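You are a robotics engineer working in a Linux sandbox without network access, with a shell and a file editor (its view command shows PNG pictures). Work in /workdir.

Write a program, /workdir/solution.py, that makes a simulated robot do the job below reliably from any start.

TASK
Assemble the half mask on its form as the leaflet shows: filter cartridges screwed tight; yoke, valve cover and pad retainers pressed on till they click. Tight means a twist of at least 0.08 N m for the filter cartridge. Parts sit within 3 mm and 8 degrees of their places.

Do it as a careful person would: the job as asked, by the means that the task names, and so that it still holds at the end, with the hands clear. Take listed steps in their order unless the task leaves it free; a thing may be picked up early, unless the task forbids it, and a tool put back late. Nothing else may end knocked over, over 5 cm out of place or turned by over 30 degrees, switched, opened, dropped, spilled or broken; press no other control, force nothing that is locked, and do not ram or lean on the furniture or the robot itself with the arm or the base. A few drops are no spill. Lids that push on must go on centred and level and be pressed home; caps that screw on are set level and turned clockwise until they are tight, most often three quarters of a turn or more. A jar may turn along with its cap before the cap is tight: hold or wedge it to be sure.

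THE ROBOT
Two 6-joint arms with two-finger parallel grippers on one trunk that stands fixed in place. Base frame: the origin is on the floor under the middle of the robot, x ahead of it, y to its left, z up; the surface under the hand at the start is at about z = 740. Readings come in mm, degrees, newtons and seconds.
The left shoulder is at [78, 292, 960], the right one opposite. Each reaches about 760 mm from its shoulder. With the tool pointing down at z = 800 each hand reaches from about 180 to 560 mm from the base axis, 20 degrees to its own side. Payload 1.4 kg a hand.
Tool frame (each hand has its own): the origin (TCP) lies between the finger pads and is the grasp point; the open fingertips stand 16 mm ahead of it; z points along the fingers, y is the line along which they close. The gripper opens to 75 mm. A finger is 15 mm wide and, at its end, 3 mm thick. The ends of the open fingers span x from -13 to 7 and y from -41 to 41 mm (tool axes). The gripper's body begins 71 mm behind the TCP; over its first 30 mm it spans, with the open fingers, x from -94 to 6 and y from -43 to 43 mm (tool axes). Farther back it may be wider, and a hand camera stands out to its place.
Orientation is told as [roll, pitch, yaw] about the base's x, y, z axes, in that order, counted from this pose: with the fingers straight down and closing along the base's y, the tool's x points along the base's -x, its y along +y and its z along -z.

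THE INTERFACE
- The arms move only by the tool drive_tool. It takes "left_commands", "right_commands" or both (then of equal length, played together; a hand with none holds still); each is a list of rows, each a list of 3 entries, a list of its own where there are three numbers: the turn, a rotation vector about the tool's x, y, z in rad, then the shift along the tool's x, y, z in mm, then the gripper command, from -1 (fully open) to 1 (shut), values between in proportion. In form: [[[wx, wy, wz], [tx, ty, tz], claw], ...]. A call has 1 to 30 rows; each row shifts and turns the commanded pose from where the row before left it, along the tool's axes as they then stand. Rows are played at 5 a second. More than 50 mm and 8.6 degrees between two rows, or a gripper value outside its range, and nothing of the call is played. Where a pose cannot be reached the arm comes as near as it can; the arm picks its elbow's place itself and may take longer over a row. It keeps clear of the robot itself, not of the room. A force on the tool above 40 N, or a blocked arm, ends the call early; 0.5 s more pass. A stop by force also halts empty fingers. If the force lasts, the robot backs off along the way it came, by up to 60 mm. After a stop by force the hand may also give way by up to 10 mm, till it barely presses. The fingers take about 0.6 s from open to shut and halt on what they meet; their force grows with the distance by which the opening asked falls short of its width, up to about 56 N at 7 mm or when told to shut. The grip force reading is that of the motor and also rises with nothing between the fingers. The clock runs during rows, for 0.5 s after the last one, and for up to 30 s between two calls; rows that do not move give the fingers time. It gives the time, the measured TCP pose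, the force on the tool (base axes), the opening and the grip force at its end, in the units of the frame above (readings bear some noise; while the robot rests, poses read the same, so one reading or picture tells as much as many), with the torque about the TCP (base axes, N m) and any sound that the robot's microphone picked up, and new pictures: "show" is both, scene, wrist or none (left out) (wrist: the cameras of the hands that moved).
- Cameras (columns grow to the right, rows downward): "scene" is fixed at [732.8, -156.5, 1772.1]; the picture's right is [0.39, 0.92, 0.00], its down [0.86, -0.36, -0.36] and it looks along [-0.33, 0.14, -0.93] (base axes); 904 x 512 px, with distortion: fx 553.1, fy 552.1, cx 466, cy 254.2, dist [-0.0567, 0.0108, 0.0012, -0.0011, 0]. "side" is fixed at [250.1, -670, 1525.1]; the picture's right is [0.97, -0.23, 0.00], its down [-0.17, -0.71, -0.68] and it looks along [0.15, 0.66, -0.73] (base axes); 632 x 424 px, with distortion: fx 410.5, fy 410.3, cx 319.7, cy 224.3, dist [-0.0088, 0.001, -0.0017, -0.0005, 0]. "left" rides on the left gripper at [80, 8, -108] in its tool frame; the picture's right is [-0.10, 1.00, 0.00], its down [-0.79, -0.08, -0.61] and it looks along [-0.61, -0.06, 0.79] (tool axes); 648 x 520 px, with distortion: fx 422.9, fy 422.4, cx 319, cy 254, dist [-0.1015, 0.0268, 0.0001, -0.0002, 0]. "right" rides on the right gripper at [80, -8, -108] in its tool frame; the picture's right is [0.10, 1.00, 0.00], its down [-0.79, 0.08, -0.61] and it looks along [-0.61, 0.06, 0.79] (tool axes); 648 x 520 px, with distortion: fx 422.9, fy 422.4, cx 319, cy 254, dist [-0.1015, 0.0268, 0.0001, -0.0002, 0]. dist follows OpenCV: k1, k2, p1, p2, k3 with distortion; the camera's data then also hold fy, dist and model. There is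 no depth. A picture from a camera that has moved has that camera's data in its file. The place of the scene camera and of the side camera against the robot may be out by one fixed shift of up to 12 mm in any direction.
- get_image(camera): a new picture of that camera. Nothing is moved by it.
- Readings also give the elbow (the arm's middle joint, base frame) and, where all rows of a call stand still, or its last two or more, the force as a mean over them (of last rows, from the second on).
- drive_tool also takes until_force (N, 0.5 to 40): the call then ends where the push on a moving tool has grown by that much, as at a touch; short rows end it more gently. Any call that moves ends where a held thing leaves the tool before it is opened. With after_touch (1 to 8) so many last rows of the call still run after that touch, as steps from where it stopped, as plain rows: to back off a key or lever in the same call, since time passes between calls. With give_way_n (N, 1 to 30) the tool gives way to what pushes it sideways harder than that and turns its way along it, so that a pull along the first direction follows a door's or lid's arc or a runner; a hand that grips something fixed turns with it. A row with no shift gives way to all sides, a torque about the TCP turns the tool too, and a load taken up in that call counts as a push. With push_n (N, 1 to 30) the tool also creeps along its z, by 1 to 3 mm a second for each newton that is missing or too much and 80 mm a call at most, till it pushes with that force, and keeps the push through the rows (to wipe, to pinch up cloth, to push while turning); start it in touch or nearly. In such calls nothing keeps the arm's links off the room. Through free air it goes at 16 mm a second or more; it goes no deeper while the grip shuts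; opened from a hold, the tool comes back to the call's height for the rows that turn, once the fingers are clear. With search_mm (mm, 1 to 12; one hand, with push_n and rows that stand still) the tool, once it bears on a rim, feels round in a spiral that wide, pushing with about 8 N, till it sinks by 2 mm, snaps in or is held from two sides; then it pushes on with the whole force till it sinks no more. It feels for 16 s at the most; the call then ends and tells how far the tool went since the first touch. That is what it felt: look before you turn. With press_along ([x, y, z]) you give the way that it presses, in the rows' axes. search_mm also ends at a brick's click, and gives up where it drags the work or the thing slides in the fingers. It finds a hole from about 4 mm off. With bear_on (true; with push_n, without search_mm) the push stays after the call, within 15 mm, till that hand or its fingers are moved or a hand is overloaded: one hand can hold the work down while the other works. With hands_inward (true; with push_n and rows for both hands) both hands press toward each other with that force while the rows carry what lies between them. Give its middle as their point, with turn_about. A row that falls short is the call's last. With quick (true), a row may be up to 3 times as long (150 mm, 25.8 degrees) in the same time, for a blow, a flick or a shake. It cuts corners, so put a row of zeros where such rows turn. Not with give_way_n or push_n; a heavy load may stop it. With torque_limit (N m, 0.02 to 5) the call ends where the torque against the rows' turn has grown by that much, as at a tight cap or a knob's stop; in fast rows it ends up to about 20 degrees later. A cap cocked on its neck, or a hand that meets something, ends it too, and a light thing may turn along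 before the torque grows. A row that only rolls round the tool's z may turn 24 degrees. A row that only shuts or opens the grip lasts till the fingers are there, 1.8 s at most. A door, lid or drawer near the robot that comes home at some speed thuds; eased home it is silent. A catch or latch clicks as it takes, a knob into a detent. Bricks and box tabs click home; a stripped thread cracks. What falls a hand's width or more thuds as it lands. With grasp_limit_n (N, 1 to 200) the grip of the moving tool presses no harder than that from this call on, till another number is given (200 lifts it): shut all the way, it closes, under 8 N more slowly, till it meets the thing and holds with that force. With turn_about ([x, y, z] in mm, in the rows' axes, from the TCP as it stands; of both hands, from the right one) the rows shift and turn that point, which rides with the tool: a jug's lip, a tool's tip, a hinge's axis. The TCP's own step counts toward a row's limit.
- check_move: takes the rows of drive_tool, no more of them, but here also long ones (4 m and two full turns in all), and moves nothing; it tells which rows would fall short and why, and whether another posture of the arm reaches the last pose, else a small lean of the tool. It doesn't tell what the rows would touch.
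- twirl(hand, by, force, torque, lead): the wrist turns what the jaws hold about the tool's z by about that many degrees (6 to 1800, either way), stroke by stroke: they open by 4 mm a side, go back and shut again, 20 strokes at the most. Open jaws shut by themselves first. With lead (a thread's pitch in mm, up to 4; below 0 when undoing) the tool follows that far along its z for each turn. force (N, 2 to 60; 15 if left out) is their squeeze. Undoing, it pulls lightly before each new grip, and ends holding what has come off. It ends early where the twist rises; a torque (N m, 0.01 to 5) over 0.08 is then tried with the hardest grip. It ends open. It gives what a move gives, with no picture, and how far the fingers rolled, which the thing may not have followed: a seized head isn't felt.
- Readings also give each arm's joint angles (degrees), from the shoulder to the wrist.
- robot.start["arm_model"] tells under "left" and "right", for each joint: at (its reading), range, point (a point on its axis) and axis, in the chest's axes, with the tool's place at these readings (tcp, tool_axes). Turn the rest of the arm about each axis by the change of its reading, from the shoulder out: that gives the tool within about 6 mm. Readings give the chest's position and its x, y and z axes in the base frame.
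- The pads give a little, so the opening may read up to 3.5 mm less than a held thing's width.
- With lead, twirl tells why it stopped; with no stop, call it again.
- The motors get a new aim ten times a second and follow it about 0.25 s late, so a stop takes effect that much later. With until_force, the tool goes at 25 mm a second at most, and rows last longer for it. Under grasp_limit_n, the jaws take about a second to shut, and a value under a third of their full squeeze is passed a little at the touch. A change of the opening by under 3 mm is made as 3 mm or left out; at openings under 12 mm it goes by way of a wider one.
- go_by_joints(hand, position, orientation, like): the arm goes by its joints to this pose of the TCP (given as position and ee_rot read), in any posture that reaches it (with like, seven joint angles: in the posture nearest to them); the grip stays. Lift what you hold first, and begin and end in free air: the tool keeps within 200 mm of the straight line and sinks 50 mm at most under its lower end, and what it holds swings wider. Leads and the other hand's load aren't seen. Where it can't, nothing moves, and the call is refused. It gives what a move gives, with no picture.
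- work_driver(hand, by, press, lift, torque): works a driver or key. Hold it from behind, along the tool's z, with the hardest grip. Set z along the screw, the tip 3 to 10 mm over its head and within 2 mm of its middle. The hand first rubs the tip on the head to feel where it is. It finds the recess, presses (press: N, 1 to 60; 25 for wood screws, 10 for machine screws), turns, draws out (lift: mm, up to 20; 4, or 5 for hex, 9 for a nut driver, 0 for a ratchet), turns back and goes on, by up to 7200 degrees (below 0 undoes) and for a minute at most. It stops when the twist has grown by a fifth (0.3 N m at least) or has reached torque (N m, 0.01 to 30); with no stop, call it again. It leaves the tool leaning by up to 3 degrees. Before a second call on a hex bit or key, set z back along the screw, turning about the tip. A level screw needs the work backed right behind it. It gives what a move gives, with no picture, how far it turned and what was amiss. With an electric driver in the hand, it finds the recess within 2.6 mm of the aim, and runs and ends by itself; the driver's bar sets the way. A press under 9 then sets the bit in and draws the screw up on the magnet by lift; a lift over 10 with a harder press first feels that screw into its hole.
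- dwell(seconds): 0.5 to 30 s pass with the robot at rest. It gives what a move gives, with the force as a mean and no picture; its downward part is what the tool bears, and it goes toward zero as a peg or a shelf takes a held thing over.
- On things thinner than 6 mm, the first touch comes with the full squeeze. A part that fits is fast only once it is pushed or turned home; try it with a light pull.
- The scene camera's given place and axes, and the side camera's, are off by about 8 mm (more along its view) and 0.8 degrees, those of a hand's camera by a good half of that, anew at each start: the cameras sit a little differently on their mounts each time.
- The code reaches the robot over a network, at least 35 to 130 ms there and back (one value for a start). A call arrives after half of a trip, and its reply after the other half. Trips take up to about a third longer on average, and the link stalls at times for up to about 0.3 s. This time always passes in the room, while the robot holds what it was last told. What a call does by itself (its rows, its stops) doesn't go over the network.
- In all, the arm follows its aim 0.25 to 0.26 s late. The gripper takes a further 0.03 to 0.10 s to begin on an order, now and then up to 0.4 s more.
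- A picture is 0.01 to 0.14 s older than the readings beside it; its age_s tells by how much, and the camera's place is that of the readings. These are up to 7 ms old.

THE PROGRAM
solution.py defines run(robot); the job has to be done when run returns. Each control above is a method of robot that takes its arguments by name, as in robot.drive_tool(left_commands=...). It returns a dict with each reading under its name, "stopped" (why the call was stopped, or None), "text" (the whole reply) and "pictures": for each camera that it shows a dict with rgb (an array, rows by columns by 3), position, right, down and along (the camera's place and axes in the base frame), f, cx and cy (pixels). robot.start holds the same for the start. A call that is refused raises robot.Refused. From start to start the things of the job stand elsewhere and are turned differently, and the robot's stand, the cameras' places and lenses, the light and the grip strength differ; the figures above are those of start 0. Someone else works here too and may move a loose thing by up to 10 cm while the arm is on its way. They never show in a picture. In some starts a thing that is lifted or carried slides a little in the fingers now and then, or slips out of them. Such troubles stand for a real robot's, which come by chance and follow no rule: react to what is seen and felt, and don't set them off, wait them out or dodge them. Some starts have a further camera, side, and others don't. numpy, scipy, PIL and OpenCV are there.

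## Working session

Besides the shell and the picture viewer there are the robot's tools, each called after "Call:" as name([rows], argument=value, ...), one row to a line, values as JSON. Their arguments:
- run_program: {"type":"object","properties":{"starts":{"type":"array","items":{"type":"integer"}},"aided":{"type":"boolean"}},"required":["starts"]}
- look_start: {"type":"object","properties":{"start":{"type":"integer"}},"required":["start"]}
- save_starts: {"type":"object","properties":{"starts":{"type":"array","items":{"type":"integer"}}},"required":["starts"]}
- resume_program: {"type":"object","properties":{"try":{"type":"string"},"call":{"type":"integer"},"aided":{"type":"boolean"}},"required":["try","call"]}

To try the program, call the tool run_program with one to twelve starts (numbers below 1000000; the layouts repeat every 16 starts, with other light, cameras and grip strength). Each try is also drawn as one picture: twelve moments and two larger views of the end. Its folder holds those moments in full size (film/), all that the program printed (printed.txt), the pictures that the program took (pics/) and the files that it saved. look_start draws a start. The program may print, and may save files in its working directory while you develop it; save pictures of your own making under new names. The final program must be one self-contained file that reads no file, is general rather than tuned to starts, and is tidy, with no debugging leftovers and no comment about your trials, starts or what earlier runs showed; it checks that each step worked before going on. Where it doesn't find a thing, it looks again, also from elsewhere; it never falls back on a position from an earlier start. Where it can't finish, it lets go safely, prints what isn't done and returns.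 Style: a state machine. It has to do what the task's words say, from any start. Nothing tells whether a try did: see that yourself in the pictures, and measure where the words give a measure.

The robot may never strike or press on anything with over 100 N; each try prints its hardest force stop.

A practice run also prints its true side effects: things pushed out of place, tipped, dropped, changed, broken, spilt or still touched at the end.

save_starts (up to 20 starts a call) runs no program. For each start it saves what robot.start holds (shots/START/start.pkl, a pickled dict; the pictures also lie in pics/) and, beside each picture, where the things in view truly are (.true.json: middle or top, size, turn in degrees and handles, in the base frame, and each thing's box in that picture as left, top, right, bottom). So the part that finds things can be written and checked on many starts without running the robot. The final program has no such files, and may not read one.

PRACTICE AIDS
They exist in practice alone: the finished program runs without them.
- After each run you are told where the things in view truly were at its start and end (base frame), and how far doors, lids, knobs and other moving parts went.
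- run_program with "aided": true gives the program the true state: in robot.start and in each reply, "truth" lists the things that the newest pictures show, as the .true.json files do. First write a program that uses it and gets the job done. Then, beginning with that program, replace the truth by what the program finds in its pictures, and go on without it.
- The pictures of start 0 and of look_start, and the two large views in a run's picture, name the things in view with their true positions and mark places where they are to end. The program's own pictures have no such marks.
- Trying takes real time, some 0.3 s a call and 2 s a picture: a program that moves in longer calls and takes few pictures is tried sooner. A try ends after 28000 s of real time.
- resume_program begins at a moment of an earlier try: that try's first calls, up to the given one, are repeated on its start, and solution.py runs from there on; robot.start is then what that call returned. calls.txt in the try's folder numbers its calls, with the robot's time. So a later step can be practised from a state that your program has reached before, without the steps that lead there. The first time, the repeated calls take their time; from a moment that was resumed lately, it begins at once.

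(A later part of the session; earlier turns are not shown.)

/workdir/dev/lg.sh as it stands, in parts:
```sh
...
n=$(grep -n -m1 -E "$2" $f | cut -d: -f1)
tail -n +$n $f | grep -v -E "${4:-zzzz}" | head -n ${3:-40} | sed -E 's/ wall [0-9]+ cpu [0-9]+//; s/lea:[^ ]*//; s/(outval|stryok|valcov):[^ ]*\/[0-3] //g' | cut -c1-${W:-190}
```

Call:
run_program(starts=[108,109,110,111,112,113,114,115,116,117,118,119], aided=true)

```text
start 108: the program ran to its end; ended at 1298 s after 864 calls; force stops 0; side effects: none; picture: runs/052_start108/film.png
truly, at the start (base frame, mm): mask facepiece middle [552.0, 253.0, 773.0], turned -40.0 degrees; inlet valve middle [388.0, 46.0, 748.0], turned 1.0 degrees; inlet valve middle [426.0, -7.0, 748.0], turned 156.0 degrees; outlet valve middle [329.0, 108.0, 748.0], turned 19.0 degrees; dust pad middle [688.0, -477.0, 745.0], turned -120.0 degrees; dust pad middle [654.0, -345.0, 745.0], turned -113.0 degrees; valve cover middle [462.0, 119.0, 752.0], turned -8.0 degrees; strap yoke middle [604.0, 414.0, 746.0], turned -9.0 degrees; filter cartridge middle [606.0, -200.0, 758.0], turned 12.0 degrees; pad retainer middle [501.0, -189.0, 747.0], turned -158.0 degrees; filter cartridge middle [310.0, -245.0, 758.0], turned -3.0 degrees; pad retainer middle [573.0, -332.0, 747.0], turned -176.0 degrees; yellow wedge middle [493.0, -609.0, 753.0], turned 180.0 degrees; red wedge middle [475.0, -722.0, 753.0], turned -3.0 degrees
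truly, at the end (base frame, mm): mask facepiece middle [554.0, -20.0, 783.0], turned -91.0 degrees; inlet valve middle [557.0, 20.0, 820.0], turned 5.0 degrees; inlet valve middle [556.0, -60.0, 820.0], turned 159.0 degrees; outlet valve middle [515.0, -20.0, 820.0], turned -6.0 degrees; dust pad middle [556.0, -60.0, 844.0], turned -75.0 degrees; dust pad middle [557.0, 19.0, 844.0], turned -66.0 degrees; valve cover middle [514.0, -19.0, 821.0], turned -17.0 degrees; strap yoke middle [595.0, -21.0, 808.0], turned -92.0 degrees; filter cartridge middle [557.0, 20.0, 826.0], turned -146.0 degrees; pad retainer middle [556.0, -60.0, 845.0], turned -147.0 degrees; filter cartridge middle [556.0, -60.0, 826.0], turned 75.0 degrees; pad retainer middle [557.0, 20.0, 845.0], turned -141.0 degrees; yellow wedge middle [493.0, -609.0, 753.0], turned 180.0 degrees
FETCH: the cartridge is not where it was

start 109: the program ran to its end; ended at 1326 s after 917 calls; force stops 0; side effects: none; picture: runs/052_start109/film.png
truly, at the start (base frame, mm): mask facepiece middle [603.0, 138.0, 773.0], turned 111.0 degrees; inlet valve middle [397.0, 167.0, 748.0], turned -103.0 degrees; inlet valve middle [299.0, 114.0, 748.0], turned 46.0 degrees; outlet valve middle [569.0, 252.0, 748.0], turned 147.0 degrees; dust pad middle [366.0, -353.0, 745.0], turned -71.0 degrees; dust pad middle [470.0, -385.0, 745.0], turned 20.0 degrees; valve cover middle [501.0, 351.0, 752.0], turned -120.0 degrees; strap yoke middle [463.0, 45.0, 746.0], turned -118.0 degrees; filter cartridge middle [465.0, -238.0, 758.0], turned -53.0 degrees; pad retainer middle [308.0, -182.0, 747.0], turned 152.0 degrees; filter cartridge middle [375.0, -34.0, 758.0], turned 165.0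 degrees; pad retainer middle [624.0, -316.0, 747.0], turned 80.0 degrees
truly, at the end (base frame, mm): mask facepiece middle [554.0, -70.0, 783.0], turned -89.0 degrees; inlet valve middle [558.0, -110.0, 820.0], turned -135.0 degrees; inlet valve middle [555.0, -30.0, 820.0], turned 14.0 degrees; outlet valve middle [515.0, -71.0, 820.0], turned 115.0 degrees; dust pad middle [556.0, -110.0, 844.0], turned -52.0 degrees; dust pad middle [555.0, -30.0, 844.0], turned 61.0 degrees; valve cover middle [514.0, -71.0, 821.0], turned -165.0 degrees; strap yoke middle [595.0, -69.0, 808.0], turned -88.0 degrees; filter cartridge middle [557.0, -110.0, 826.0], turned 123.0 degrees; pad retainer middle [557.0, -110.0, 845.0], turned 137.0 degrees; filter cartridge middle [555.0, -30.0, 826.0], turned -24.0 degrees; pad retainer middle [555.0, -30.0, 845.0], turned 110.0 degrees; yellow wedge middle [493.0, -659.0, 753.0], turned 180.0 degrees

start 110: the program ran to its end; ended at 1410 s after 879 calls; force stops 0; side effects: none; picture: runs/052_start110/film.png
truly, at the start (base frame, mm): mask facepiece middle [381.0, 169.0, 773.0], turned -22.0 degrees; inlet valve middle [516.0, 225.0, 748.0], turned -171.0 degrees; inlet valve middle [560.0, -41.0, 748.0], turned -68.0 degrees; outlet valve middle [695.0, 475.0, 748.0], turned 32.0 degrees; dust pad middle [495.0, -74.0, 745.0], turned 173.0 degrees; dust pad middle [244.0, -157.0, 745.0], turned -17.0 degrees; valve cover middle [544.0, 394.0, 752.0], turned 111.0 degrees; strap yoke middle [533.0, 314.0, 746.0], turned -23.0 degrees; filter cartridge middle [474.0, -226.0, 758.0], turned -111.0 degrees; pad retainer middle [335.0, -117.0, 747.0], turned 58.0 degrees; filter cartridge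 middle [741.0, -185.0, 758.0], turned -122.0 degrees; pad retainer middle [336.0, -309.0, 747.0], turned -28.0 degrees; yellow wedge middle [493.0, -509.0, 753.0], turned 180.0 degrees; red wedge middle [475.0, -622.0, 753.0], turned -3.0 degrees; red wedge middle [590.0, -509.0, 753.0], turned 0.0 degrees; purple wedge middle [608.0, -623.0, 753.0], turned 177.0 degrees
truly, at the end (base frame, mm): mask facepiece middle [554.0, 80.0, 783.0], turned -90.0 degrees; inlet valve middle [556.0, 121.0, 820.0], turned 179.0 degrees; inlet valve middle [557.0, 41.0, 820.0], turned -76.0 degrees; outlet valve middle [515.0, 80.0, 820.0], turned -48.0 degrees; dust pad middle [557.0, 120.0, 844.0], turned -166.0 degrees; dust pad middle [557.0, 41.0, 844.0], turned 45.0 degrees; valve cover middle [514.0, 80.0, 821.0], turned 83.0 degrees; strap yoke middle [595.0, 80.0, 808.0], turned -90.0 degrees; filter cartridge middle [556.0, 120.0, 826.0], turned 150.0 degrees; pad retainer middle [556.0, 120.0, 845.0], turned 101.0 degrees; filter cartridge middle [557.0, 40.0, 826.0], turned 105.0 degrees; pad retainer middle [557.0, 40.0, 845.0], turned 78.0 degrees; yellow wedge middle [493.0, -509.0, 753.0], turned 180.0 degrees; red wedge middle [475.0, -622.0, 753.0], turned -3.0 degrees; red wedge middle [590.0, -509.0, 753.0], turned 0.0 degrees
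FETCH: the cartridge slipped out of the fingers

start 111: the program ran to its end; ended at 1623 s after 958 calls; force stops 0; side effects: none; picture: runs/052_start111/film.png
truly, at the start (base frame, mm): mask facepiece middle [318.0, -46.0, 773.0], turned 35.0 degrees; inlet valve middle [733.0, 323.0, 748.0], turned -65.0 degrees; inlet valve middle [470.0, 241.0, 748.0], turned 160.0 degrees; outlet valve middle [496.0, 116.0, 748.0], turned -102.0 degrees; dust pad middle [503.0, -476.0, 745.0], turned -107.0 degrees; dust pad middle [619.0, -178.0, 745.0], turned -67.0 degrees; valve cover middle [678.0, 16.0, 752.0], turned 29.0 degrees; strap yoke middle [370.0, 209.0, 746.0], turned 169.0 degrees; filter cartridge middle [744.0, -292.0, 758.0], turned -34.0 degrees; pad retainer middle [479.0, -184.0, 747.0], turned -32.0 degrees; filter cartridge middle [379.0, -254.0, 758.0], turned -136.0 degrees; pad retainer middle [415.0, -356.0, 747.0], turned -65.0 degrees
truly, at the end (base frame, mm): mask facepiece middle [554.0, -20.0, 783.0], turned -91.0 degrees; inlet valve middle [556.0, -60.0, 820.0], turned -113.0 degrees; inlet valve middle [557.0, 19.0, 820.0], turned 99.0 degrees; outlet valve middle [514.0, -19.0, 820.0], turned -119.0 degrees; dust pad middle [557.0, 19.0, 844.0], turned -46.0 degrees; dust pad middle [556.0, -61.0, 844.0], turned -41.0 degrees; valve cover middle [514.0, -20.0, 821.0], turned 25.0 degrees; strap yoke middle [595.0, -21.0, 808.0], turned 87.0 degrees; filter cartridge middle [555.0, -60.0, 826.0], turned 145.0 degrees; pad retainer middle [557.0, 20.0, 845.0], turned -20.0 degrees; filter cartridge middle [557.0, 20.0, 826.0], turned -30.0 degrees; pad retainer middle [555.0, -60.0, 845.0], turned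 -25.0 degrees; yellow wedge middle [493.0, -609.0, 753.0], turned 180.0 degrees
The cartridge is not on its seat.

start 112: the program ran to its end; ended at 1263 s after 805 calls; force stops 0; side effects: none; picture: runs/052_start112/film.png
truly, at the start (base frame, mm): mask facepiece middle [589.0, 153.0, 773.0], turned -89.0 degrees; inlet valve middle [447.0, 154.0, 748.0], turned 134.0 degrees; inlet valve middle [475.0, 327.0, 748.0], turned -105.0 degrees; outlet valve middle [601.0, 334.0, 748.0], turned -16.0 degrees; dust pad middle [479.0, -238.0, 745.0], turned -161.0 degrees; dust pad middle [655.0, -242.0, 745.0], turned -25.0 degrees; valve cover middle [478.0, 404.0, 752.0], turned -105.0 degrees; strap yoke middle [436.0, 254.0, 746.0], turned 157.0 degrees; filter cartridge middle [302.0, 35.0, 758.0], turned 129.0 degrees; pad retainer middle [370.0, -371.0, 747.0], turned -13.0 degrees; filter cartridge middle [318.0, -79.0, 758.0], turned 15.0 degrees; pad retainer middle [554.0, -184.0, 747.0], turned 179.0 degrees
truly, at the end (base frame, mm): mask facepiece middle [554.0, -20.0, 783.0], turned -91.0 degrees; inlet valve middle [557.0, 20.0, 820.0], turned 128.0 degrees; inlet valve middle [556.0, -60.0, 820.0], turned -142.0 degrees; outlet valve middle [515.0, -19.0, 820.0], turned -62.0 degrees; dust pad middle [557.0, 20.0, 844.0], turned -136.0 degrees; dust pad middle [555.0, -60.0, 844.0], turned -6.0 degrees; valve cover middle [514.0, -19.0, 821.0], turned -155.0 degrees; strap yoke middle [595.0, -20.0, 808.0], turned 89.0 degrees; filter cartridge middle [557.0, 20.0, 826.0], turned -72.0 degrees; pad retainer middle [556.0, -60.0, 845.0], turned 32.0 degrees; filter cartridge middle [556.0, -60.0, 826.0],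 turned 163.0 degrees; pad retainer middle [557.0, 20.0, 845.0], turned -174.0 degrees; yellow wedge middle [493.0, -609.0, 753.0], turned 180.0 degrees
The retainer is not on its seat.

start 113: the program ran to its end; ended at 1311 s after 810 calls; force stops 0; side effects: none; picture: runs/052_start113/film.png
truly, at the start (base frame, mm): mask facepiece middle [506.0, 289.0, 773.0], turned -43.0 degrees; inlet valve middle [543.0, 38.0, 748.0], turned -155.0 degrees; inlet valve middle [643.0, -25.0, 748.0], turned -124.0 degrees; outlet valve middle [573.0, 127.0, 748.0], turned -45.0 degrees; dust pad middle [560.0, -311.0, 745.0], turned -152.0 degrees; dust pad middle [270.0, -260.0, 745.0], turned -14.0 degrees; valve cover middle [272.0, 78.0, 752.0], turned -111.0 degrees; strap yoke middle [624.0, 222.0, 746.0], turned -95.0 degrees; filter cartridge middle [457.0, -241.0, 758.0], turned -162.0 degrees; pad retainer middle [462.0, -346.0, 747.0], turned 83.0 degrees; filter cartridge middle [359.0, -166.0, 758.0], turned -68.0 degrees; pad retainer middle [465.0, -464.0, 747.0], turned -10.0 degrees
truly, at the end (base frame, mm): mask facepiece middle [554.0, -120.0, 783.0], turned -91.0 degrees; inlet valve middle [557.0, -80.0, 820.0], turned -171.0 degrees; inlet valve middle [555.0, -160.0, 820.0], turned -139.0 degrees; outlet valve middle [514.0, -120.0, 820.0], turned -75.0 degrees; dust pad middle [558.0, -80.0, 844.0], turned -122.0 degrees; dust pad middle [555.0, -161.0, 844.0], turned 86.0 degrees; valve cover middle [514.0, -119.0, 821.0], turned -146.0 degrees; strap yoke middle [595.0, -121.0, 808.0], turned -91.0 degrees; filter cartridge middle [557.0, -80.0, 826.0], turned 7.0 degrees; pad retainer middle [556.0,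 -160.0, 845.0], turned 103.0 degrees; filter cartridge middle [556.0, -160.0, 826.0], turned 97.0 degrees; pad retainer middle [557.0, -80.0, 845.0], turned 39.0 degrees
FETCH: the inlet valve is not where it was

start 114: the program ran to its end; ended at 1206 s after 762 calls; force stops 0; side effects: none; picture: runs/052_start114/film.png
truly, at the start (base frame, mm): mask facepiece middle [633.0, 300.0, 773.0], turned 149.0 degrees; inlet valve middle [327.0, 161.0, 748.0], turned -161.0 degrees; inlet valve middle [446.0, 60.0, 748.0], turned 131.0 degrees; outlet valve middle [335.0, -32.0, 748.0], turned -93.0 degrees; dust pad middle [288.0, -360.0, 745.0], turned -158.0 degrees; dust pad middle [359.0, -157.0, 745.0], turned -48.0 degrees; valve cover middle [373.0, 268.0, 752.0], turned 112.0 degrees; strap yoke middle [429.0, -10.0, 746.0], turned -168.0 degrees; filter cartridge middle [326.0, -487.0, 758.0], turned -140.0 degrees; pad retainer middle [625.0, -466.0, 747.0], turned -179.0 degrees; filter cartridge middle [360.0, -580.0, 758.0], turned -178.0 degrees; pad retainer middle [575.0, -328.0, 747.0], turned 55.0 degrees; yellow wedge middle [493.0, -709.0, 753.0], turned 180.0 degrees
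truly, at the end (base frame, mm): mask facepiece middle [554.0, -120.0, 783.0], turned -92.0 degrees; inlet valve middle [555.0, -160.0, 820.0], turned 148.0 degrees; inlet valve middle [557.0, -81.0, 820.0], turned 109.0 degrees; outlet valve middle [515.0, -119.0, 820.0], turned -121.0 degrees; dust pad middle [556.0, -160.0, 844.0], turned -81.0 degrees; dust pad middle [558.0, -80.0, 844.0], turned -52.0 degrees; valve cover middle [514.0, -119.0, 821.0], turned 134.0 degrees; strap yoke middle [595.0, -121.0, 808.0], turned -92.0 degrees; filter cartridge middle [555.0, -160.0, 826.0], turned 83.0 degrees; pad retainer middle [555.0, -160.0, 845.0], turned -149.0 degrees; filter cartridge middle [557.0, -80.0, 826.0], turned 65.0 degrees; pad retainer middle [557.0, -80.0, 845.0], turned 75.0 degrees

start 115: the program ran to its end; ended at 1373 s after 828 calls; force stops 0; side effects: none; picture: runs/052_start115/film.png
truly, at the start (base frame, mm): mask facepiece middle [572.0, 56.0, 773.0], turned -156.0 degrees; inlet valve middle [638.0, 265.0, 748.0], turned 142.0 degrees; inlet valve middle [495.0, -227.0, 748.0], turned 132.0 degrees; outlet valve middle [521.0, 258.0, 748.0], turned 155.0 degrees; dust pad middle [389.0, -171.0, 745.0], turned -22.0 degrees; dust pad middle [330.0, -295.0, 745.0], turned -136.0 degrees; valve cover middle [322.0, 153.0, 752.0], turned 65.0 degrees; strap yoke middle [683.0, 183.0, 746.0], turned -162.0 degrees; filter cartridge middle [571.0, -432.0, 758.0], turned -112.0 degrees; pad retainer middle [513.0, -299.0, 747.0], turned 121.0 degrees; filter cartridge middle [368.0, -75.0, 758.0], turned -174.0 degrees; pad retainer middle [729.0, -427.0, 747.0], turned -69.0 degrees; yellow wedge middle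 [493.0, -709.0, 753.0], turned 180.0 degrees
truly, at the end (base frame, mm): mask facepiece middle [554.0, -120.0, 783.0], turned -91.0 degrees; inlet valve middle [556.0, -160.0, 820.0], turned 76.0 degrees; inlet valve middle [558.0, -80.0, 820.0], turned -132.0 degrees; outlet valve middle [515.0, -119.0, 820.0], turned 109.0 degrees; dust pad middle [557.0, -81.0, 844.0], turned -7.0 degrees; dust pad middle [556.0, -160.0, 844.0], turned -112.0 degrees; valve cover middle [514.0, -120.0, 821.0], turned 31.0 degrees; strap yoke middle [595.0, -121.0, 808.0], turned 90.0 degrees; filter cartridge middle [557.0, -80.0, 826.0], turned 109.0 degrees; pad retainer middle [557.0, -80.0, 845.0], turned 143.0 degrees; filter cartridge middle [556.0, -160.0, 826.0], turned -28.0 degrees; pad retainer middle [556.0, -160.0, 845.0], turned -38.0 degrees

start 116: the program ran to its end; ended at 1307 s after 834 calls; force stops 0; side effects: none; picture: runs/052_start116/film.png
truly, at the start (base frame, mm): mask facepiece middle [514.0, 201.0, 773.0], turned 164.0 degrees; inlet valve middle [670.0, 222.0, 748.0], turned -19.0 degrees; inlet valve middle [364.0, 174.0, 748.0], turned -176.0 degrees; outlet valve middle [526.0, 342.0, 748.0], turned 57.0 degrees; dust pad middle [352.0, 17.0, 745.0], turned -83.0 degrees; dust pad middle [501.0, -179.0, 745.0], turned 177.0 degrees; valve cover middle [579.0, 382.0, 752.0], turned 178.0 degrees; strap yoke middle [757.0, 355.0, 746.0], turned -67.0 degrees; filter cartridge middle [432.0, 52.0, 758.0], turned -171.0 degrees; pad retainer middle [493.0, -420.0, 747.0], turned 139.0 degrees; filter cartridge middle [407.0, -175.0, 758.0], turned -44.0 degrees; pad retainer middle [774.0, -307.0, 747.0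], turned 93.0 degrees; yellow wedge middle [493.0, -609.0, 753.0], turned 180.0 degrees; red wedge middle [475.0, -722.0, 753.0], turned -3.0 degrees; red wedge middle [590.0, -609.0, 753.0], turned 0.0 degrees
truly, at the end (base frame, mm): mask facepiece middle [554.0, -20.0, 783.0], turned -91.0 degrees; inlet valve middle [556.0, -59.0, 820.0], turned -50.0 degrees; inlet valve middle [556.0, 20.0, 820.0], turned 179.0 degrees; outlet valve middle [515.0, -19.0, 820.0], turned 12.0 degrees; dust pad middle [556.0, 20.0, 844.0], turned -60.0 degrees; dust pad middle [555.0, -59.0, 844.0], turned -166.0 degrees; valve cover middle [514.0, -19.0, 821.0], turned 132.0 degrees; strap yoke middle [595.0, -20.0, 808.0], turned -92.0 degrees; filter cartridge middle [556.0, -60.0, 826.0], turned 3.0 degrees; pad retainer middle [557.0, 20.0, 845.0], turned -176.0 degrees; filter cartridge middle [557.0, 20.0, 826.0], turned 149.0 degrees; pad retainer middle [556.0, -60.0, 845.0], turned 118.0 degrees; yellow wedge middle [493.0, -609.0, 753.0], turned 180.0 degrees

start 117: the program ran to its end; ended at 1248 s after 849 calls; force stops 0; side effects: none; picture: runs/052_start117/film.png
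truly, at the start (base frame, mm): mask facepiece middle [326.0, 177.0, 773.0], turned -85.0 degrees; inlet valve middle [362.0, 288.0, 748.0], turned 16.0 degrees; inlet valve middle [475.0, 474.0, 748.0], turned -10.0 degrees; outlet valve middle [266.0, 282.0, 748.0], turned 108.0 degrees; dust pad middle [441.0, 37.0, 745.0], turned -65.0 degrees; dust pad middle [491.0, -53.0, 745.0], turned 95.0 degrees; valve cover middle [630.0, 423.0, 752.0], turned -81.0 degrees; strap yoke middle [540.0, 315.0, 746.0], turned 8.0 degrees; filter cartridge middle [618.0, 11.0, 758.0], turned -122.0 degrees; pad retainer middle [422.0, -255.0, 747.0], turned -45.0 degrees; filter cartridge middle [328.0, 55.0, 758.0], turned 41.0 degrees; pad retainer middle [566.0, -236.0, 747.0], turned 31.0 degrees; yellow wedge middle [493.0, -409.0, 753.0], turned 180.0 degrees; red wedge middle [475.0, -522.0, 753.0], turned -3.0 degrees; red wedge middle [590.0, -409.0, 753.0], turned 0.0 degrees; yellow wedge middle [493.0, -635.0, 753.0], turned -177.0 degrees
truly, at the end (base frame, mm): mask facepiece middle [554.0, 180.0, 783.0], turned -89.0 degrees; inlet valve middle [557.0, 140.0, 820.0], turned -4.0 degrees; inlet valve middle [556.0, 219.0, 820.0], turned -16.0 degrees; outlet valve middle [515.0, 179.0, 820.0], turned 128.0 degrees; dust pad middle [555.0, 221.0, 844.0], turned -34.0 degrees; dust pad middle [557.0, 139.0, 844.0], turned 109.0 degrees; valve cover middle [514.0, 180.0, 821.0], turned -112.0 degrees; strap yoke middle [595.0, 181.0, 808.0], turned -90.0 degrees; filter cartridge middle [557.0, 140.0, 826.0], turned 79.0 degrees; pad retainer middle [557.0, 140.0, 845.0], turned 29.0 degrees; filter cartridge middle [556.0, 220.0, 826.0], turned -84.0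 degrees; pad retainer middle [556.0, 220.0, 845.0], turned 97.0 degrees; yellow wedge middle [493.0, -409.0, 753.0], turned 180.0 degrees; red wedge middle [475.0, -522.0, 753.0], turned -3.0 degrees; yellow wedge middle [493.0, -635.0, 753.0], turned -177.0 degrees; red wedge middle [590.0, -409.0, 753.0], turned 0.0 degrees
FETCH: the inlet valve is not where it was

start 118: the program ran to its end; ended at 1183 s after 771 calls; force stops 0; side effects: none; picture: runs/052_start118/film.png
truly, at the start (base frame, mm): mask facepiece middle [584.0, 98.0, 773.0], turned -93.0 degrees; inlet valve middle [474.0, 23.0, 748.0], turned 118.0 degrees; inlet valve middle [416.0, 12.0, 748.0], turned -50.0 degrees; outlet valve middle [517.0, 232.0, 748.0], turned 135.0 degrees; dust pad middle [379.0, -85.0, 745.0], turned 36.0 degrees; dust pad middle [336.0, -224.0, 745.0], turned -86.0 degrees; valve cover middle [344.0, -3.0, 752.0], turned 90.0 degrees; strap yoke middle [325.0, 112.0, 746.0], turned -60.0 degrees; filter cartridge middle [470.0, -255.0, 758.0], turned -6.0 degrees; pad retainer middle [241.0, -309.0, 747.0], turned 74.0 degrees; filter cartridge middle [478.0, -375.0, 758.0], turned 152.0 degrees; pad retainer middle [597.0, -337.0, 747.0], turned 102.0 degrees
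truly, at the end (base frame, mm): mask facepiece middle [554.0, -120.0, 783.0], turned -91.0 degrees; inlet valve middle [555.0, -159.0, 820.0], turned 93.0 degrees; inlet valve middle [557.0, -80.0, 820.0], turned -61.0 degrees; outlet valve middle [515.0, -119.0, 820.0], turned 101.0 degrees; dust pad middle [557.0, -81.0, 844.0], turned 25.0 degrees; dust pad middle [555.0, -160.0, 844.0], turned -86.0 degrees; valve cover middle [514.0, -119.0, 821.0], turned 64.0 degrees; strap yoke middle [595.0, -121.0, 808.0], turned -91.0 degrees; filter cartridge middle [555.0, -160.0, 826.0], turned 154.0 degrees; pad retainer middle [555.0, -160.0, 845.0], turned 4.0 degrees; filter cartridge middle [557.0, -80.0, 826.0], turned 2.0 degrees; pad retainer middle [557.0, -80.0, 845.0], turned 120.0 degrees

start 119: the program ran to its end; ended at 1202 s after 771 calls; force stops 0; side effects: none; picture: runs/052_start119/film.png
truly, at the start (base frame, mm): mask facepiece middle [614.0, 17.0, 773.0], turned 180.0 degrees; inlet valve middle [453.0, 62.0, 748.0], turned -72.0 degrees; inlet valve middle [404.0, -163.0, 748.0], turned -98.0 degrees; outlet valve middle [460.0, 116.0, 748.0], turned -98.0 degrees; dust pad middle [378.0, -573.0, 745.0], turned 83.0 degrees; dust pad middle [476.0, -323.0, 745.0], turned 143.0 degrees; valve cover middle [387.0, 79.0, 752.0], turned -154.0 degrees; strap yoke middle [710.0, 213.0, 746.0], turned 143.0 degrees; filter cartridge middle [431.0, -15.0, 758.0], turned -99.0 degrees; pad retainer middle [395.0, -411.0, 747.0], turned 106.0 degrees; filter cartridge middle [388.0, -266.0, 758.0], turned 74.0 degrees; pad retainer middle [653.0, -435.0, 747.0], turned 107.0 degrees
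truly, at the end (base frame, mm): mask facepiece middle [554.0, -170.0, 783.0], turned -91.0 degrees; inlet valve middle [555.0, -210.0, 820.0], turned -113.0 degrees; inlet valve middle [556.0, -130.0, 820.0], turned -104.0 degrees; outlet valve middle [514.0, -169.0, 820.0], turned -125.0 degrees; dust pad middle [556.0, -131.0, 844.0], turned 145.0 degrees; dust pad middle [556.0, -211.0, 844.0], turned 160.0 degrees; valve cover middle [514.0, -170.0, 821.0], turned 175.0 degrees; strap yoke middle [595.0, -171.0, 808.0], turned 90.0 degrees; filter cartridge middle [557.0, -130.0, 826.0], turned 60.0 degrees; pad retainer middle [557.0, -130.0, 845.0], turned 146.0 degrees; filter cartridge middle [555.0, -210.0, 826.0], turned -110.0 degrees; pad retainer middle [555.0, -210.0, 845.0], turned 122.0 degrees
FETCH: the arm was stopped: stopped in row 6 (right hand): the held thing left the tool; the commanded pose is now the measured one
RECOVER: the cartridge slipped out of the fingers
```

```bash
cd /workdir/dev; for r in 110 119; do f=../runs/052_start$r/log.txt; n=$(grep -n -m1 '^!!' $f | cut -d: -f1); sed -n "$((n-9)),$((n+14))p" $f | sed -E 's/ wall [0-9]+ cpu [0-9]+//; s/lea:[^ ]*//; s/(outval|stryok|valcov|inlval|masfac):[^ ]*\/[0-3] //g; /things/d' | cut -c1-170; echo; done; grep -h '== end' ../runs/052*/log.txt
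```

```text
      jump miss [-1.2 -0.7 -6.2] F [-3.9, -0.1, -0.4]
      settle 4 [0.2 0.1 0.5]
    v097 see cartridge OK s 0.76 n 184 sur 1.7 at [ 739.5 -188.6  739.9] 0.0 drift [0.8 2.3 2.8]
      settle 1 [0.9 0.  0.7]
    v098 see cartridge OK s 0.75 n 186 sur 1.8 at [ 739.5 -188.6  739.9] 0.0 drift [0.9 2.8 2.7]
      settle 1 [-0.3  0.6 -0.1]
    v099 see cartridge OK s 0.71 n 185 sur 1.5 at [ 739.5 -188.6  739.9] 0.0 drift [0.9 2.7 1.8]
  t=769 c485 STOPPED stopped in row 7 (right hand): the held thing left the tool; the commanded pose is now the measured one
  t=769 c485 reply {'stopped in row 7 (right hand)': 'the held thing left the tool; the commanded pose is now the measured one'}
!! FETCH: the cartridge slipped out of the fingers
== c485 t769 RECOVER cartridge right | filcar:556,120,826/149/0 
      grip [23.9] moved [-0.3  2.5  0.7]
== c487 t774 SURVEY cartridge right | filcar:556,120,826/149/0 
== c489 t780 CHOOSE cartridge right | filcar:556,120,826/149/0
  plan cartridge [ 742.86 -190.  ] 17.2 right tilt 57.0 w 57.5 spot [380.  60.]
== c489 t780 FETCH cartridge right | filcar:556,120,826/149/0
    v100 see cartridge OK s 0.73 n 230 sur 2.0 at [ 743.9 -192.4  739.9] 0.0 drift [0.5 0.6 2.2]
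      settle 1 [-0.8  0.2 -0.9]
    v101 see cartridge OK s 0.67 n 317 sur 2.8 at [ 743.8 -193.3  740. ] 0.0 drift [0.9 1.3 2.4]
      jump miss [-1.4 -0.5 -6. ] F [4.9, 0.9, -2.2]
      settle 2 [-0.6 -0.  -0.6]
    v102 see cartridge OK s 0.74 n 218 sur 1.1 at [ 743.8 -193.3  740. ] 0.0 drift [0.8 0.7 1.5]
      relax [] moved [ 0.1 -0.8 -0.7]

== c488 t736 FETCH cartridge right | filcar:555,-130,826/60/0 
      grip [75.] moved [-1.6 -1.2 -4.4]
    v101 see cartridge OK s 0.86 n 338 sur 1.1 at [ 386.  -273.1  740.2] 0.0 drift [0.4 0.4 0.8]
      settle 1 [ 0.5 -0.7  0.7]
    v102 see cartridge OK s 0.89 n 324 sur 1.1 at [ 386.1 -273.1  739.9] 0.0 drift [0.5 0.2 1. ]
      settle 1 [ 0.1 -0.5  0.1]
    v103 see cartridge OK s 0.88 n 329 sur 1.1 at [ 386.1 -273.1  739.9] 0.0 drift [ 0.7 -1.   0.9]
  t=758 c503 STOPPED stopped in row 6 (right hand): the held thing left the tool; the commanded pose is now the measured one
  t=758 c503 reply {'stopped in row 6 (right hand)': 'the held thing left the tool; the commanded pose is now the measured one'}
!! FETCH: the arm was stopped: stopped in row 6 (right hand): the held thing left the tool; the commanded pose is now the measured one
== c503 t758 RECOVER cartridge right | filcar:555,-130,826/60/0
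!! RECOVER: the cartridge slipped out of the fingers
== c504 t761 RECOVER cartridge right | filcar:555,-130,826/60/0
== c506 t766 SURVEY cartridge right | filcar:555,-130,826/60/0
== c508 t769 CHOOSE cartridge right | filcar:555,-130,826/60/0
  plan cartridge [ 385.86 -273.72] 22.6 right tilt 14.0 w 57.5 spot None
== c508 t769 FETCH cartridge right | filcar:555,-130,826/60/0
    v104 see cartridge OK s 0.85 n 339 sur 0.7 at [ 386.4 -273.   739.9] 0.0 drift [0.4 0.1 0.5]
      settle 1 [-0.2  0.6  0.4]
    v105 see cartridge OK s 0.87 n 325 sur 1.0 at [ 386.5 -273.3  739.7] 0.0 drift [0.2 0.5 0.7]
      settle 1 [-0.9 -0.2 -0.2]
    v106 see cartridge OK s 0.88 n 327 sur 0.7 at [ 386.5 -273.3  739.7] 0.0 drift [ 0.2 -0.3  0.6]
    v107 load cartridge OK s 0.88 n 299 sur 0.2 moved [-0.2 -0.  -0. ] [ 0.  -0.1 -0. ] w 56.8

== end c864 t1298 wall 1346 done 12 troubles [0, 0, 0, 0, 0, 0, 0, 1, 0, 0, 0, 0]
== end c917 t1326 wall 1435 done 12 troubles [0, 0, 0, 0, 0, 0, 0, 0, 0, 0, 0, 0]
== end c879 t1410 wall 1466 done 12 troubles [0, 0, 0, 0, 0, 0, 0, 1, 0, 0, 0, 0]
== end c958 t1623 wall 1615 done 12 troubles [0, 0, 0, 0, 0, 0, 1, 0, 0, 0, 0, 0]
== end c805 t1263 wall 1335 done 12 troubles [0, 0, 0, 0, 0, 0, 0, 0, 0, 0, 1, 0]
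== end c810 t1311 wall 1330 done 12 troubles [0, 1, 0, 0, 1, 0, 0, 0, 0, 0, 0, 0]
== end c762 t1206 wall 1264 done 12 troubles [0, 0, 0, 0, 0, 0, 0, 0, 0, 0, 0, 0]
== end c828 t1373 wall 1413 done 12 troubles [0, 0, 0, 0, 0, 0, 0, 0, 0, 0, 0, 0]
== end c834 t1306 wall 1348 done 12 troubles [0, 1, 0, 0, 0, 0, 0, 0, 0, 0, 0, 0]
== end c849 t1248 wall 1311 done 12 troubles [0, 0, 0, 1, 0, 0, 0, 0, 0, 0, 0, 0]
== end c771 t1183 wall 1294 done 12 troubles [0, 0, 0, 0, 0, 0, 0, 0, 0, 0, 0, 0]
== end c771 t1202 wall 1299 done 12 troubles [0, 0, 0, 0, 0, 0, 0, 2, 0, 0, 0, 0]
```

```bash
cd /workdir/dev; for r in 111 112; do f=../runs/052_start$r/log.txt; n=$(grep -n -m1 '^!!' $f | cut -d: -f1); sed -n "$((n-24)),$((n+8))p" $f | sed -E 's/ wall [0-9]+ cpu [0-9]+//; s/lea:[^ ]*//; s/(outval|stryok|valcov|inlval|masfac):[^ ]*\/[0-3] //g; /things/d' | cut -c1-170; echo; done
```

```text
== c415 t668 OFFER cartridge right | filcar:381,-254,784/-136/0
      grip [0] moved [ 0.6 -2.   0.3]
    v086 see facepiece OK s 0.65 n 190 sur 0.9 at [552.1 -36.  751.8] -3.2 drift [-0.   1.   0.4]
    v086 load cartridge OK s 0.76 n 339 sur 2.3 moved [ 0.  -0.  -0.1] [-0. -0.  0.] w 56.9
   sight [-0.24 -0.21 31.33] [ 0.  -0.3 25.2]
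      settle 1 [0.2 0.4 1.1]
    v087 see facepiece OK s 0.55 n 207 sur 0.6 at [552.1 -36.  751.8] -3.2 drift [0.  0.7 0.2]
    v087 load cartridge OK s 0.77 n 339 sur 2.3 moved [-0. -0.  0.] [ 0. -0. -0.] w 56.9
   sight [ 0.26  0.01 17.25] [-0.1 -0.  25.3]
      grip [61.9] moved [1.  0.6 1.3]
== c424 t686 INSPECT cartridge right | filcar:558,20,843/-114/0 
    v088 see facepiece OK s 0.58 n 48 sur 2.0 at [552.1 -36.  751.8] -3.2 drift [-1.3 -2.7 -2.6]
    v088 see cartridge FAIL s 0.35 n 304 sur 1.9 at [556.3   3.9 812.5] 0.0 drift [-1.3 -2.7 -2.6]
   measure cartridge None
    v089 see facepiece OK s 0.62 n 287 sur 0.9 at [551.7 -36.2 751.9] -2.9 drift [ 0.6  0.1 -0.1]
    v089 see cartridge FAIL s 0.39 n 320 sur 2.1 at [556.3   3.9 812.5] 0.0 drift [ 0.6  0.1 -0.1]
   measure cartridge None
    v090 see facepiece OK s 0.58 n 273 sur 0.6 at [551.9 -36.4 751.8] -2.9 drift [-0.5  0.8 -0. ]
    v090 see cartridge FAIL s 0.38 n 318 sur 3.5 at [555.8   3.7 812.5] 0.0 drift [-0.5  0.8 -0. ]
   measure cartridge None
    v091 see facepiece OK s 0.60 n 286 sur 0.7 at [551.8 -36.2 751.9] -2.7 drift [ 0.4 -0.9 -0.1]
    v091 see cartridge FAIL s 0.41 n 347 sur 1.8 at [555.9   3.4 812.5] 0.0 drift [ 0.4 -0.9 -0.1]
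   measure cartridge None
== c434 t704 RETAKE cartridge right | inlval:555,-60,822/-112/12 inlval:552,19,824/87/43 filcar:547,18,831/-112/19 
!! The cartridge is not on its seat.
    v092 see facepiece FAIL s 0.30 n 146 sur 0.4 at [551.8 -36.2 751.9] -2.7 drift [0. 0. 0.]
      settle 1 [-0.2 -0.2  0.1]
      grip [0] moved [1.2 0.8 2.6]
    v093 load cartridge FAIL s 0.25 n 346 sur 1.1 moved [0. 0. 0.] [0. 0. 0.] w 56.7
== c445 t726 RECOVER cartridge right | inlval:554,17,824/113/35 filcar:552,13,867/-95/16 
== c446 t730 STAGE cartridge right | inlval:554,17,824/113/35 filcar:552,13,867/-95/16 
    v094 load cartridge FAIL s 0.28 n 349 sur 1.4 moved [0. 0. 0.] [0. 0. 0.] w 56.7
      relax [] moved [0.6 0.1 0.8]

    v128 load retainer OK s 0.79 n 271 sur 1.1 moved [-0.  0. -0.] [-0.  0.  0.] w 58.0
   sight [-0.06 -0.21 10.52] [0.1 0.1 9.9]
    v129 see cartridge OK s 0.84 n 145 sur 0.4 at [556.3  15.2 808.2] 0.0 drift [ 0.4 -0.4  0.5]
    v129 load retainer OK s 0.80 n 274 sur 1.4 moved [ 0.  -0.1  0.2] [ 0.2  1.5 -0.2] w 58.0
   sight [ 1.03 -0.19  4.29] [-0.9  1.   9.9]
  t=1089 c695 reply {'the right tool went since the first touch': [1.2, -0.2, -3.5]}
    v130 see cartridge OK s 0.83 n 173 sur 0.3 at [556.2  15.2 808.2] 0.0 drift [ 0.3 -0.1  0.2]
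    v130 load retainer FAIL s 0.39 n 250 sur 1.3 moved [0. 0. 0.] [0. 0. 0.] w 57.7
   sight [6.66 3.25 0.31] [ 3.6 -8.5  8.2]
== c700 t1096 INSPECT retainer right | duspad:557,19,844/-136/0 duspad:555,-60,844/-5/0 filcar:557,20,826/-72/0 filcar:556,-60,826/163/0 padret:561,22,848/-169/10 
    v131 see cartridge OK s 0.87 n 132 sur 0.6 at [556.2  15.2 808.2] 0.0 drift [-0.7  0.4  0.5]
    v131 see retainer FAIL s 0.40 n 310 sur 1.8 at [556.2  15.2 840.6] 0.0 drift [-0.7  0.4  0.5]
   measure retainer None
    v132 see cartridge OK s 0.88 n 128 sur 0.5 at [556.5  15.2 808.3] 0.0 drift [-0.6  0.2 -0.3]
    v132 see retainer OK s 0.44 n 309 sur 1.7 at [558.   16.  840.4] 0.0 drift [-1.3 -0.1 -0.4]
   measure retainer [2.45 1.26 0.39]
    v133 see cartridge OK s 0.88 n 127 sur 0.8 at [556.3  15.2 808.5] 0.0 drift [-1.4  1.  -0.6]
    v133 see retainer OK s 0.43 n 309 sur 1.9 at [556.3  15.2 840.9] 0.0 drift [-3.9 -0.3 -0.1]
   measure retainer [2.54 1.19 0.13]
      grip [75] moved [-0.5  0.1 -0.9]
    v134 see cartridge OK s 0.90 n 134 sur 0.3 at [556.3  15.2 808.5] 0.0 drift [-0.4  0.3  0.1]
    v134 see retainer FAIL s 0.42 n 309 sur 1.8 at [556.3  15.2 840.9] 0.0 drift [-0.4  0.3  0.1]
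   measure retainer None
== c710 t1110 RETAKE retainer right | duspad:557,20,844/-136/0 duspad:555,-60,844/-5/0 filcar:557,20,826/-72/0 filcar:556,-60,826/163/0 padret:561,22,848/-169/10 
!! The retainer is not on its seat.
    v135 see cartridge OK s 0.57 n 213 sur 0.5 at [556.2  14.9 808.6] 0.0 drift [-0.2  0.4 -0.4]
      settle 3 [ 0.5 -2.  -1.3]
      relax [] moved [-0.1  0.6  0.8]
      grip [0] moved [ 0.2 -0.7 -0.7]
    v136 load retainer OK s 0.80 n 286 sur 2.1 moved [2.1 0.  3.6] [-0.1 -0.1  0.1] w 58.3
== c724 t1129 OFFER retainer right | duspad:557,20,844/-136/0 duspad:555,-60,844/-5/0 filcar:557,20,826/-72/0 filcar:556,-60,826/163/0 padret:556,18,869/-174/0 
    v137 see cartridge OK s 0.77 n 237 sur 0.8 at [556.2  14.9 808.6] 0.0 drift [-0.1 -1.   0.8]
    v137 load retainer OK s 0.81 n 286 sur 0.2 moved [-0.  -0.   0.1] [ 0.1 -0.  -0.1] w 58.3
```

```bash
cd /workdir/runs; grep -h -o "'heard': '[^']*'" 04[6-9]*/log.txt 05*/log.txt | sed -E 's/[0-9.]+/N/g' | sort | uniq -c | sort -rn | head; grep -h '^!!' 04[89]*/log.txt 052*/log.txt | sed -E 's/[0-9.]+/N/g' | sort | uniq -c | sort -rn | head -30; for r in 113 116; do grep -B6 -A3 -m1 -E '== .*(RETAKE|RECOVER)' 052_start$r/log.txt | cut -c1-150; done
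```

```text
    141 'heard': 'snap'
      2 'heard': 'thud'
      1 'heard': 'pop'
     10 !! DRAG: the yoke is out of reach
      5 !! DRAG: the retainer is out of reach
      5 !! CHOOSE: no facepiece is to be seen
      4 !! CHOOSE: no cartridge is to be seen
      3 !! FETCH: the inlet valve is not where it was
      3 !! FETCH: the cartridge is not where it was
      2 !! OFFER: a pose is out of reach
      2 !! INSPECT: the yoke is not on its seat
      2 !! FETCH: the yoke is not where it was
      2 !! FETCH: the facepiece is not where it was
      1 !! The retainer is not on its seatN
      1 !! The cartridge is not on its seatN
      1 !! STAGE: the facepiece slipped out of the fingers
      1 !! RECOVER: the cartridge slipped out of the fingers
      1 !! PRESS: the yoke did not click home
      1 !! OFFER: the outlet valve does not go on
      1 !! OFFER: the cartridge slipped out of the fingers
      1 !! FETCH: the fingers met the yoke badly, at N mm
      1 !! FETCH: the fingers met the retainer badly, at N mm
      1 !! FETCH: the dust pad is not where it was
      1 !! FETCH: the cartridge slipped out of the fingers
      1 !! FETCH: the arm was stopped: stopped in row N (right hand): the held thing left the tool; the commanded pose is now the measured one
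      1 !! FETCH: the arm was stopped: right hand out of reach, approached as far as the arm can
      1 !! DRAG: the yoke is not where it was
    v058 see inlet valve OK s 0.84 n 69 sur 0.6 at [384.3 117.6 741.9] 0.0 drift [-0.4  0.1 -0.5]
== c260 t446 wall 441 cpu 41 CHOOSE inlet valve left | masfac:554,-120,783/-90/0 inlval:557,-81,820/-173/0 outval:514,-119,820/-74/0 stryok:595,-120,8
  plan inlet valve [384.26 117.57] 25.7 right tilt 29.0 w 9 spot None
== c261 t452 wall 444 cpu 41 FETCH inlet valve right | masfac:554,-120,783/-90/0 inlval:557,-81,820/-173/0 outval:514,-119,820/-74/0 stryok:595,-120,8
    v059 see inlet valve FAIL s 0.04 n 68 sur 0.1 at [384.3 117.6 741.9] 0.0 drift [0. 0. 0.]
!! FETCH: the inlet valve is not where it was
== c265 t461 wall 453 cpu 42 RECOVER inlet valve right | masfac:554,-120,783/-90/0 inlval:557,-81,820/-173/0 outval:514,-119,820/-74/0 stryok:595,-120
== c267 t466 wall 456 cpu 42 SURVEY inlet valve right | masfac:554,-120,783/-90/0 inlval:557,-81,820/-173/0 outval:514,-119,820/-74/0 stryok:595,-120,
  things form fix 554,-114 | leafle fix 713,-137 | facepi fix 554,-115 | yoke fix 595,-115 | outlet fix 513,-116 | inlet  fix 555,-75 | inlet  loo 456
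== c270 t473 wall 464 cpu 43 CHOOSE inlet valve right | masfac:554,-120,783/-90/0 inlval:557,-81,820/-173/0 outval:514,-119,820/-74/0 stryok:595,-120,
```

```bash
cd /workdir/runs; grep -l "'pop'" */log.txt; f=$(grep -l "'pop'" 04[6-9]*/log.txt 05*/log.txt); grep -B6 -A8 "'pop'" $f | cut -c1-170;  for r in 113 116; do grep -E '^==.*yoke|work|heard|STOPPED' 052_start$r/log.txt | sed -n '1,30p' | grep -A22 -m1 'PRESS yoke' | cut -c1-130; done
```

```text
047_start15/log.txt
  plan cartridge [382.3   90.89] 24.5 right tilt 32.0 w 57.5 spot None
== c615 t991 wall 854 cpu 77 FETCH cartridge right | masfac:397,174,798/-15/81 valcov:355,203,817/18/81 stryok:432,205,787/164/81 filcar:378,226,767/-89/81 lea:812,-1,873
      grip [75.] moved [-0.   0.7  0.5]
    v129 see cartridge OK s 0.85 n 336 sur 1.3 at [381.5  90.6 740.8] 0.0 drift [-0.4 -0.8 -1.9]
      settle True 1 [-1.3  1.5  2.1]
    v130 see cartridge OK s 0.84 n 352 sur 0.9 at [381.9  90.6 740.8] 0.0 drift [-0.7 -0.4 -1.1]
  t=1012 c630 reply {'heard': 'pop'}
      settle True 3 [ 0.1 -0.9 -0.8]
    v131 see cartridge OK s 0.83 n 367 sur 1.2 at [381.9  90.6 740.8] 0.0 drift [-0.3 -1.1 -1.3]
  t=1013 c632 reply {'heard': 'snap'}
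      settle True 2 [-0.3 -0.2 -1. ]
    v132 see cartridge OK s 0.83 n 366 sur 1.4 at [381.9  90.6 740.8] 0.0 drift [-0.1 -1.4 -1.6]
      grip [0] moved [0.6 2.  0.9]
    v133 load cartridge OK s 0.79 n 336 sur 0.3 moved [ 0.1 -0.1 -0.2] [ 0.1  0.2 -0.1] w 56.8
== c640 t1021 wall 895 cpu 78 OFFER cartridge right | masfac:407,187,798/-27/81 valcov:372,224,817/6/81 stryok:447,210,787/152/81 filcar:383,100,778/19/0 filcar:399,242,7
== c138 t255 wall 239 cpu 28 PRESS yoke right | masfac:554,-121,783/-90/0 stryok:595,-121,809/-89/0 lea:810,-144,873/-90/0
      work 3 [ 0.5  0.2 -6. ] F [-3.7, -1.5, 7.6] T [0.02, -0.02, 0.02] az 9 None
      work 3 [  0.8   0.3 -10. ] F [-3.3, -0.9, 10.0] T [0.05, -0.06, 0.0] az 9 None
      work 3 [  1.1   0.4 -13. ] F [-0.2, 0.5, 14.8] T [0.0, -0.02, -0.02] az 9 None
      work 3 [  1.3   0.5 -16. ] F [-4.1, -1.6, 16.7] T [0.06, -0.06, -0.04] az 9 None
      work 3 [  1.6   0.5 -19. ] F [-2.0, 0.2, 19.3] T [0.01, -0.02, -0.01] az 9 None
  t=281 c154 reply {'heard': 'snap'}
      work 3 [  1.8   0.6 -22. ] F [-2.0, 0.0, 22.7] T [0.05, -0.09, -0.02] az 9 None
      work 7 [ 0.  0. -0.] F [-2.3, -1.0, -0.6] T [0.03, -0.01, 0.02] az 9 None
      work 3 [ 0.5  0.2 -6. ] F [-3.8, -1.0, 6.4] T [-0.02, 0.08, -0.06] az 22 None
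      work 3 [  0.8   0.3 -10. ] F [-3.7, -1.5, 10.1] T [-0.04, 0.06, -0.02] az 22 None
  t=604 c368 reply {'heard': 'snap'}
      work 3 [  1.1   0.4 -13. ] F [1.4, 0.6, 15.6] T [-0.01, 0.04, -0.01] az 22 None
      work 7 [ 0.  0. -0.] F [2.7, 1.2, 2.0] T [-0.04, 0.02, -0.03] az 22 None
      work 2 [-0. -0. -4.] F [-1.2, -0.3, 1.6] T [0.13, 0.0, -0.01] az 72 None
      work 27 [-0. -0. -4.] F [-0.8, -0.7, 3.3] T [0.04, -0.04, 0.05] az -24 None
      work 2 [-0. -0. -0.] F [3.5, 2.3, 0.4] T [-0.06, 0.11, -0.07] az -24 None
      work 2 [-0. -0. -4.] F [-0.6, 0.2, 2.6] T [0.03, -0.17, -0.05] az 72 None
      work 27 [-0. -0. -4.] F [-0.2, -0.7, 5.6] T [0.04, 0.04, 0.05] az -24 None
      work 2 [-0. -0. -0.] F [-7.4, -4.0, -1.4] T [0.08, -0.05, -0.03] az -24 None
== c148 t250 wall 248 cpu 24 PRESS yoke left | masfac:554,-20,783/-91/0 stryok:595,-21,809/-93/0 lea:819,72,873/-84/0
      work 3 [ 0.5  0.2 -6. ] F [-11.3, -5.5, 5.1] T [0.0, -0.03, -0.09] az 12 None
      work 3 [  0.8   0.4 -10. ] F [2.1, 1.9, 9.1] T [-0.12, 0.08, 0.03] az 12 None
      work 3 [  1.    0.5 -13. ] F [-0.5, 0.4, 11.0] T [-0.14, 0.0, -0.02] az 12 None
      work 3 [  1.2   0.6 -16. ] F [1.8, 0.6, 15.4] T [-0.16, 0.04, -0.01] az 12 None
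  t=280 c165 reply {'heard': 'snap'}
      work 3 [  1.5   0.8 -19. ] F [-1.5, -1.1, 16.4] T [-0.14, -0.03, -0.05] az 12 None
      work 7 [ 0.  0. -0.] F [12.3, 6.7, -1.4] T [-0.12, 0.05, -0.05] az 12 None
      work 3 [ 0.4  0.3 -6. ] F [2.2, 0.9, 5.7] T [-0.07, 0.06, 0.01] az 32 None
      work 3 [  0.7   0.5 -10. ] F [-3.9, -2.4, 8.0] T [-0.09, -0.03, -0.03] az 32 None
      work 3 [  1.    0.6 -13. ] F [-4.1, -2.7, 10.6] T [-0.13, 0.04, 0.0] az 32 None
      work 3 [  1.2   0.7 -16. ] F [-0.5, 0.8, 14.7] T [-0.14, 0.11, -0.03] az 32 None
  t=511 c338 reply {'heard': 'snap'}
      work 3 [  1.4   0.9 -19. ] F [-0.7, -0.8, 15.8] T [-0.21, 0.04, -0.02] az 32 None
      work 7 [ 0.  0. -0.] F [-5.7, -3.2, 0.0] T [-0.01, -0.01, 0.03] az 32 None
      work 2 [-0. -0. -4.] F [-0.7, -0.8, 3.4] T [0.01, -0.15, -0.02] az 81 None
      work 27 [-0. -0. -4.] F [2.0, 1.2, 3.4] T [0.02, 0.08, 0.07] az -15 None
      work 2 [-0. -0. -0.] F [-2.8, -2.7, 0.3] T [0.12, -0.02, 0.0] az -15 None
      work 2 [-0. -0. -4.] F [3.1, 1.3, 4.0] T [-0.02, -0.05, -0.06] az 81 None
      work 27 [-0. -0. -4.] F [-3.6, -3.4, 2.5] T [0.07, -0.05, 0.08] az -15 None
      work 2 [-0. -0. -0.] F [-0.4, -1.0, -0.1] T [0.14, -0.08, 0.02] az -15 None
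      work 2 [-0. -0. -4.] F [-2.6, -0.3, 2.2] T [0.07, -0.12, 0.06] az 81 None
      work 27 [-0. -0. -4.] F [-1.9, -3.7, 1.5] T [0.03, 0.04, 0.06] az -15 None
```

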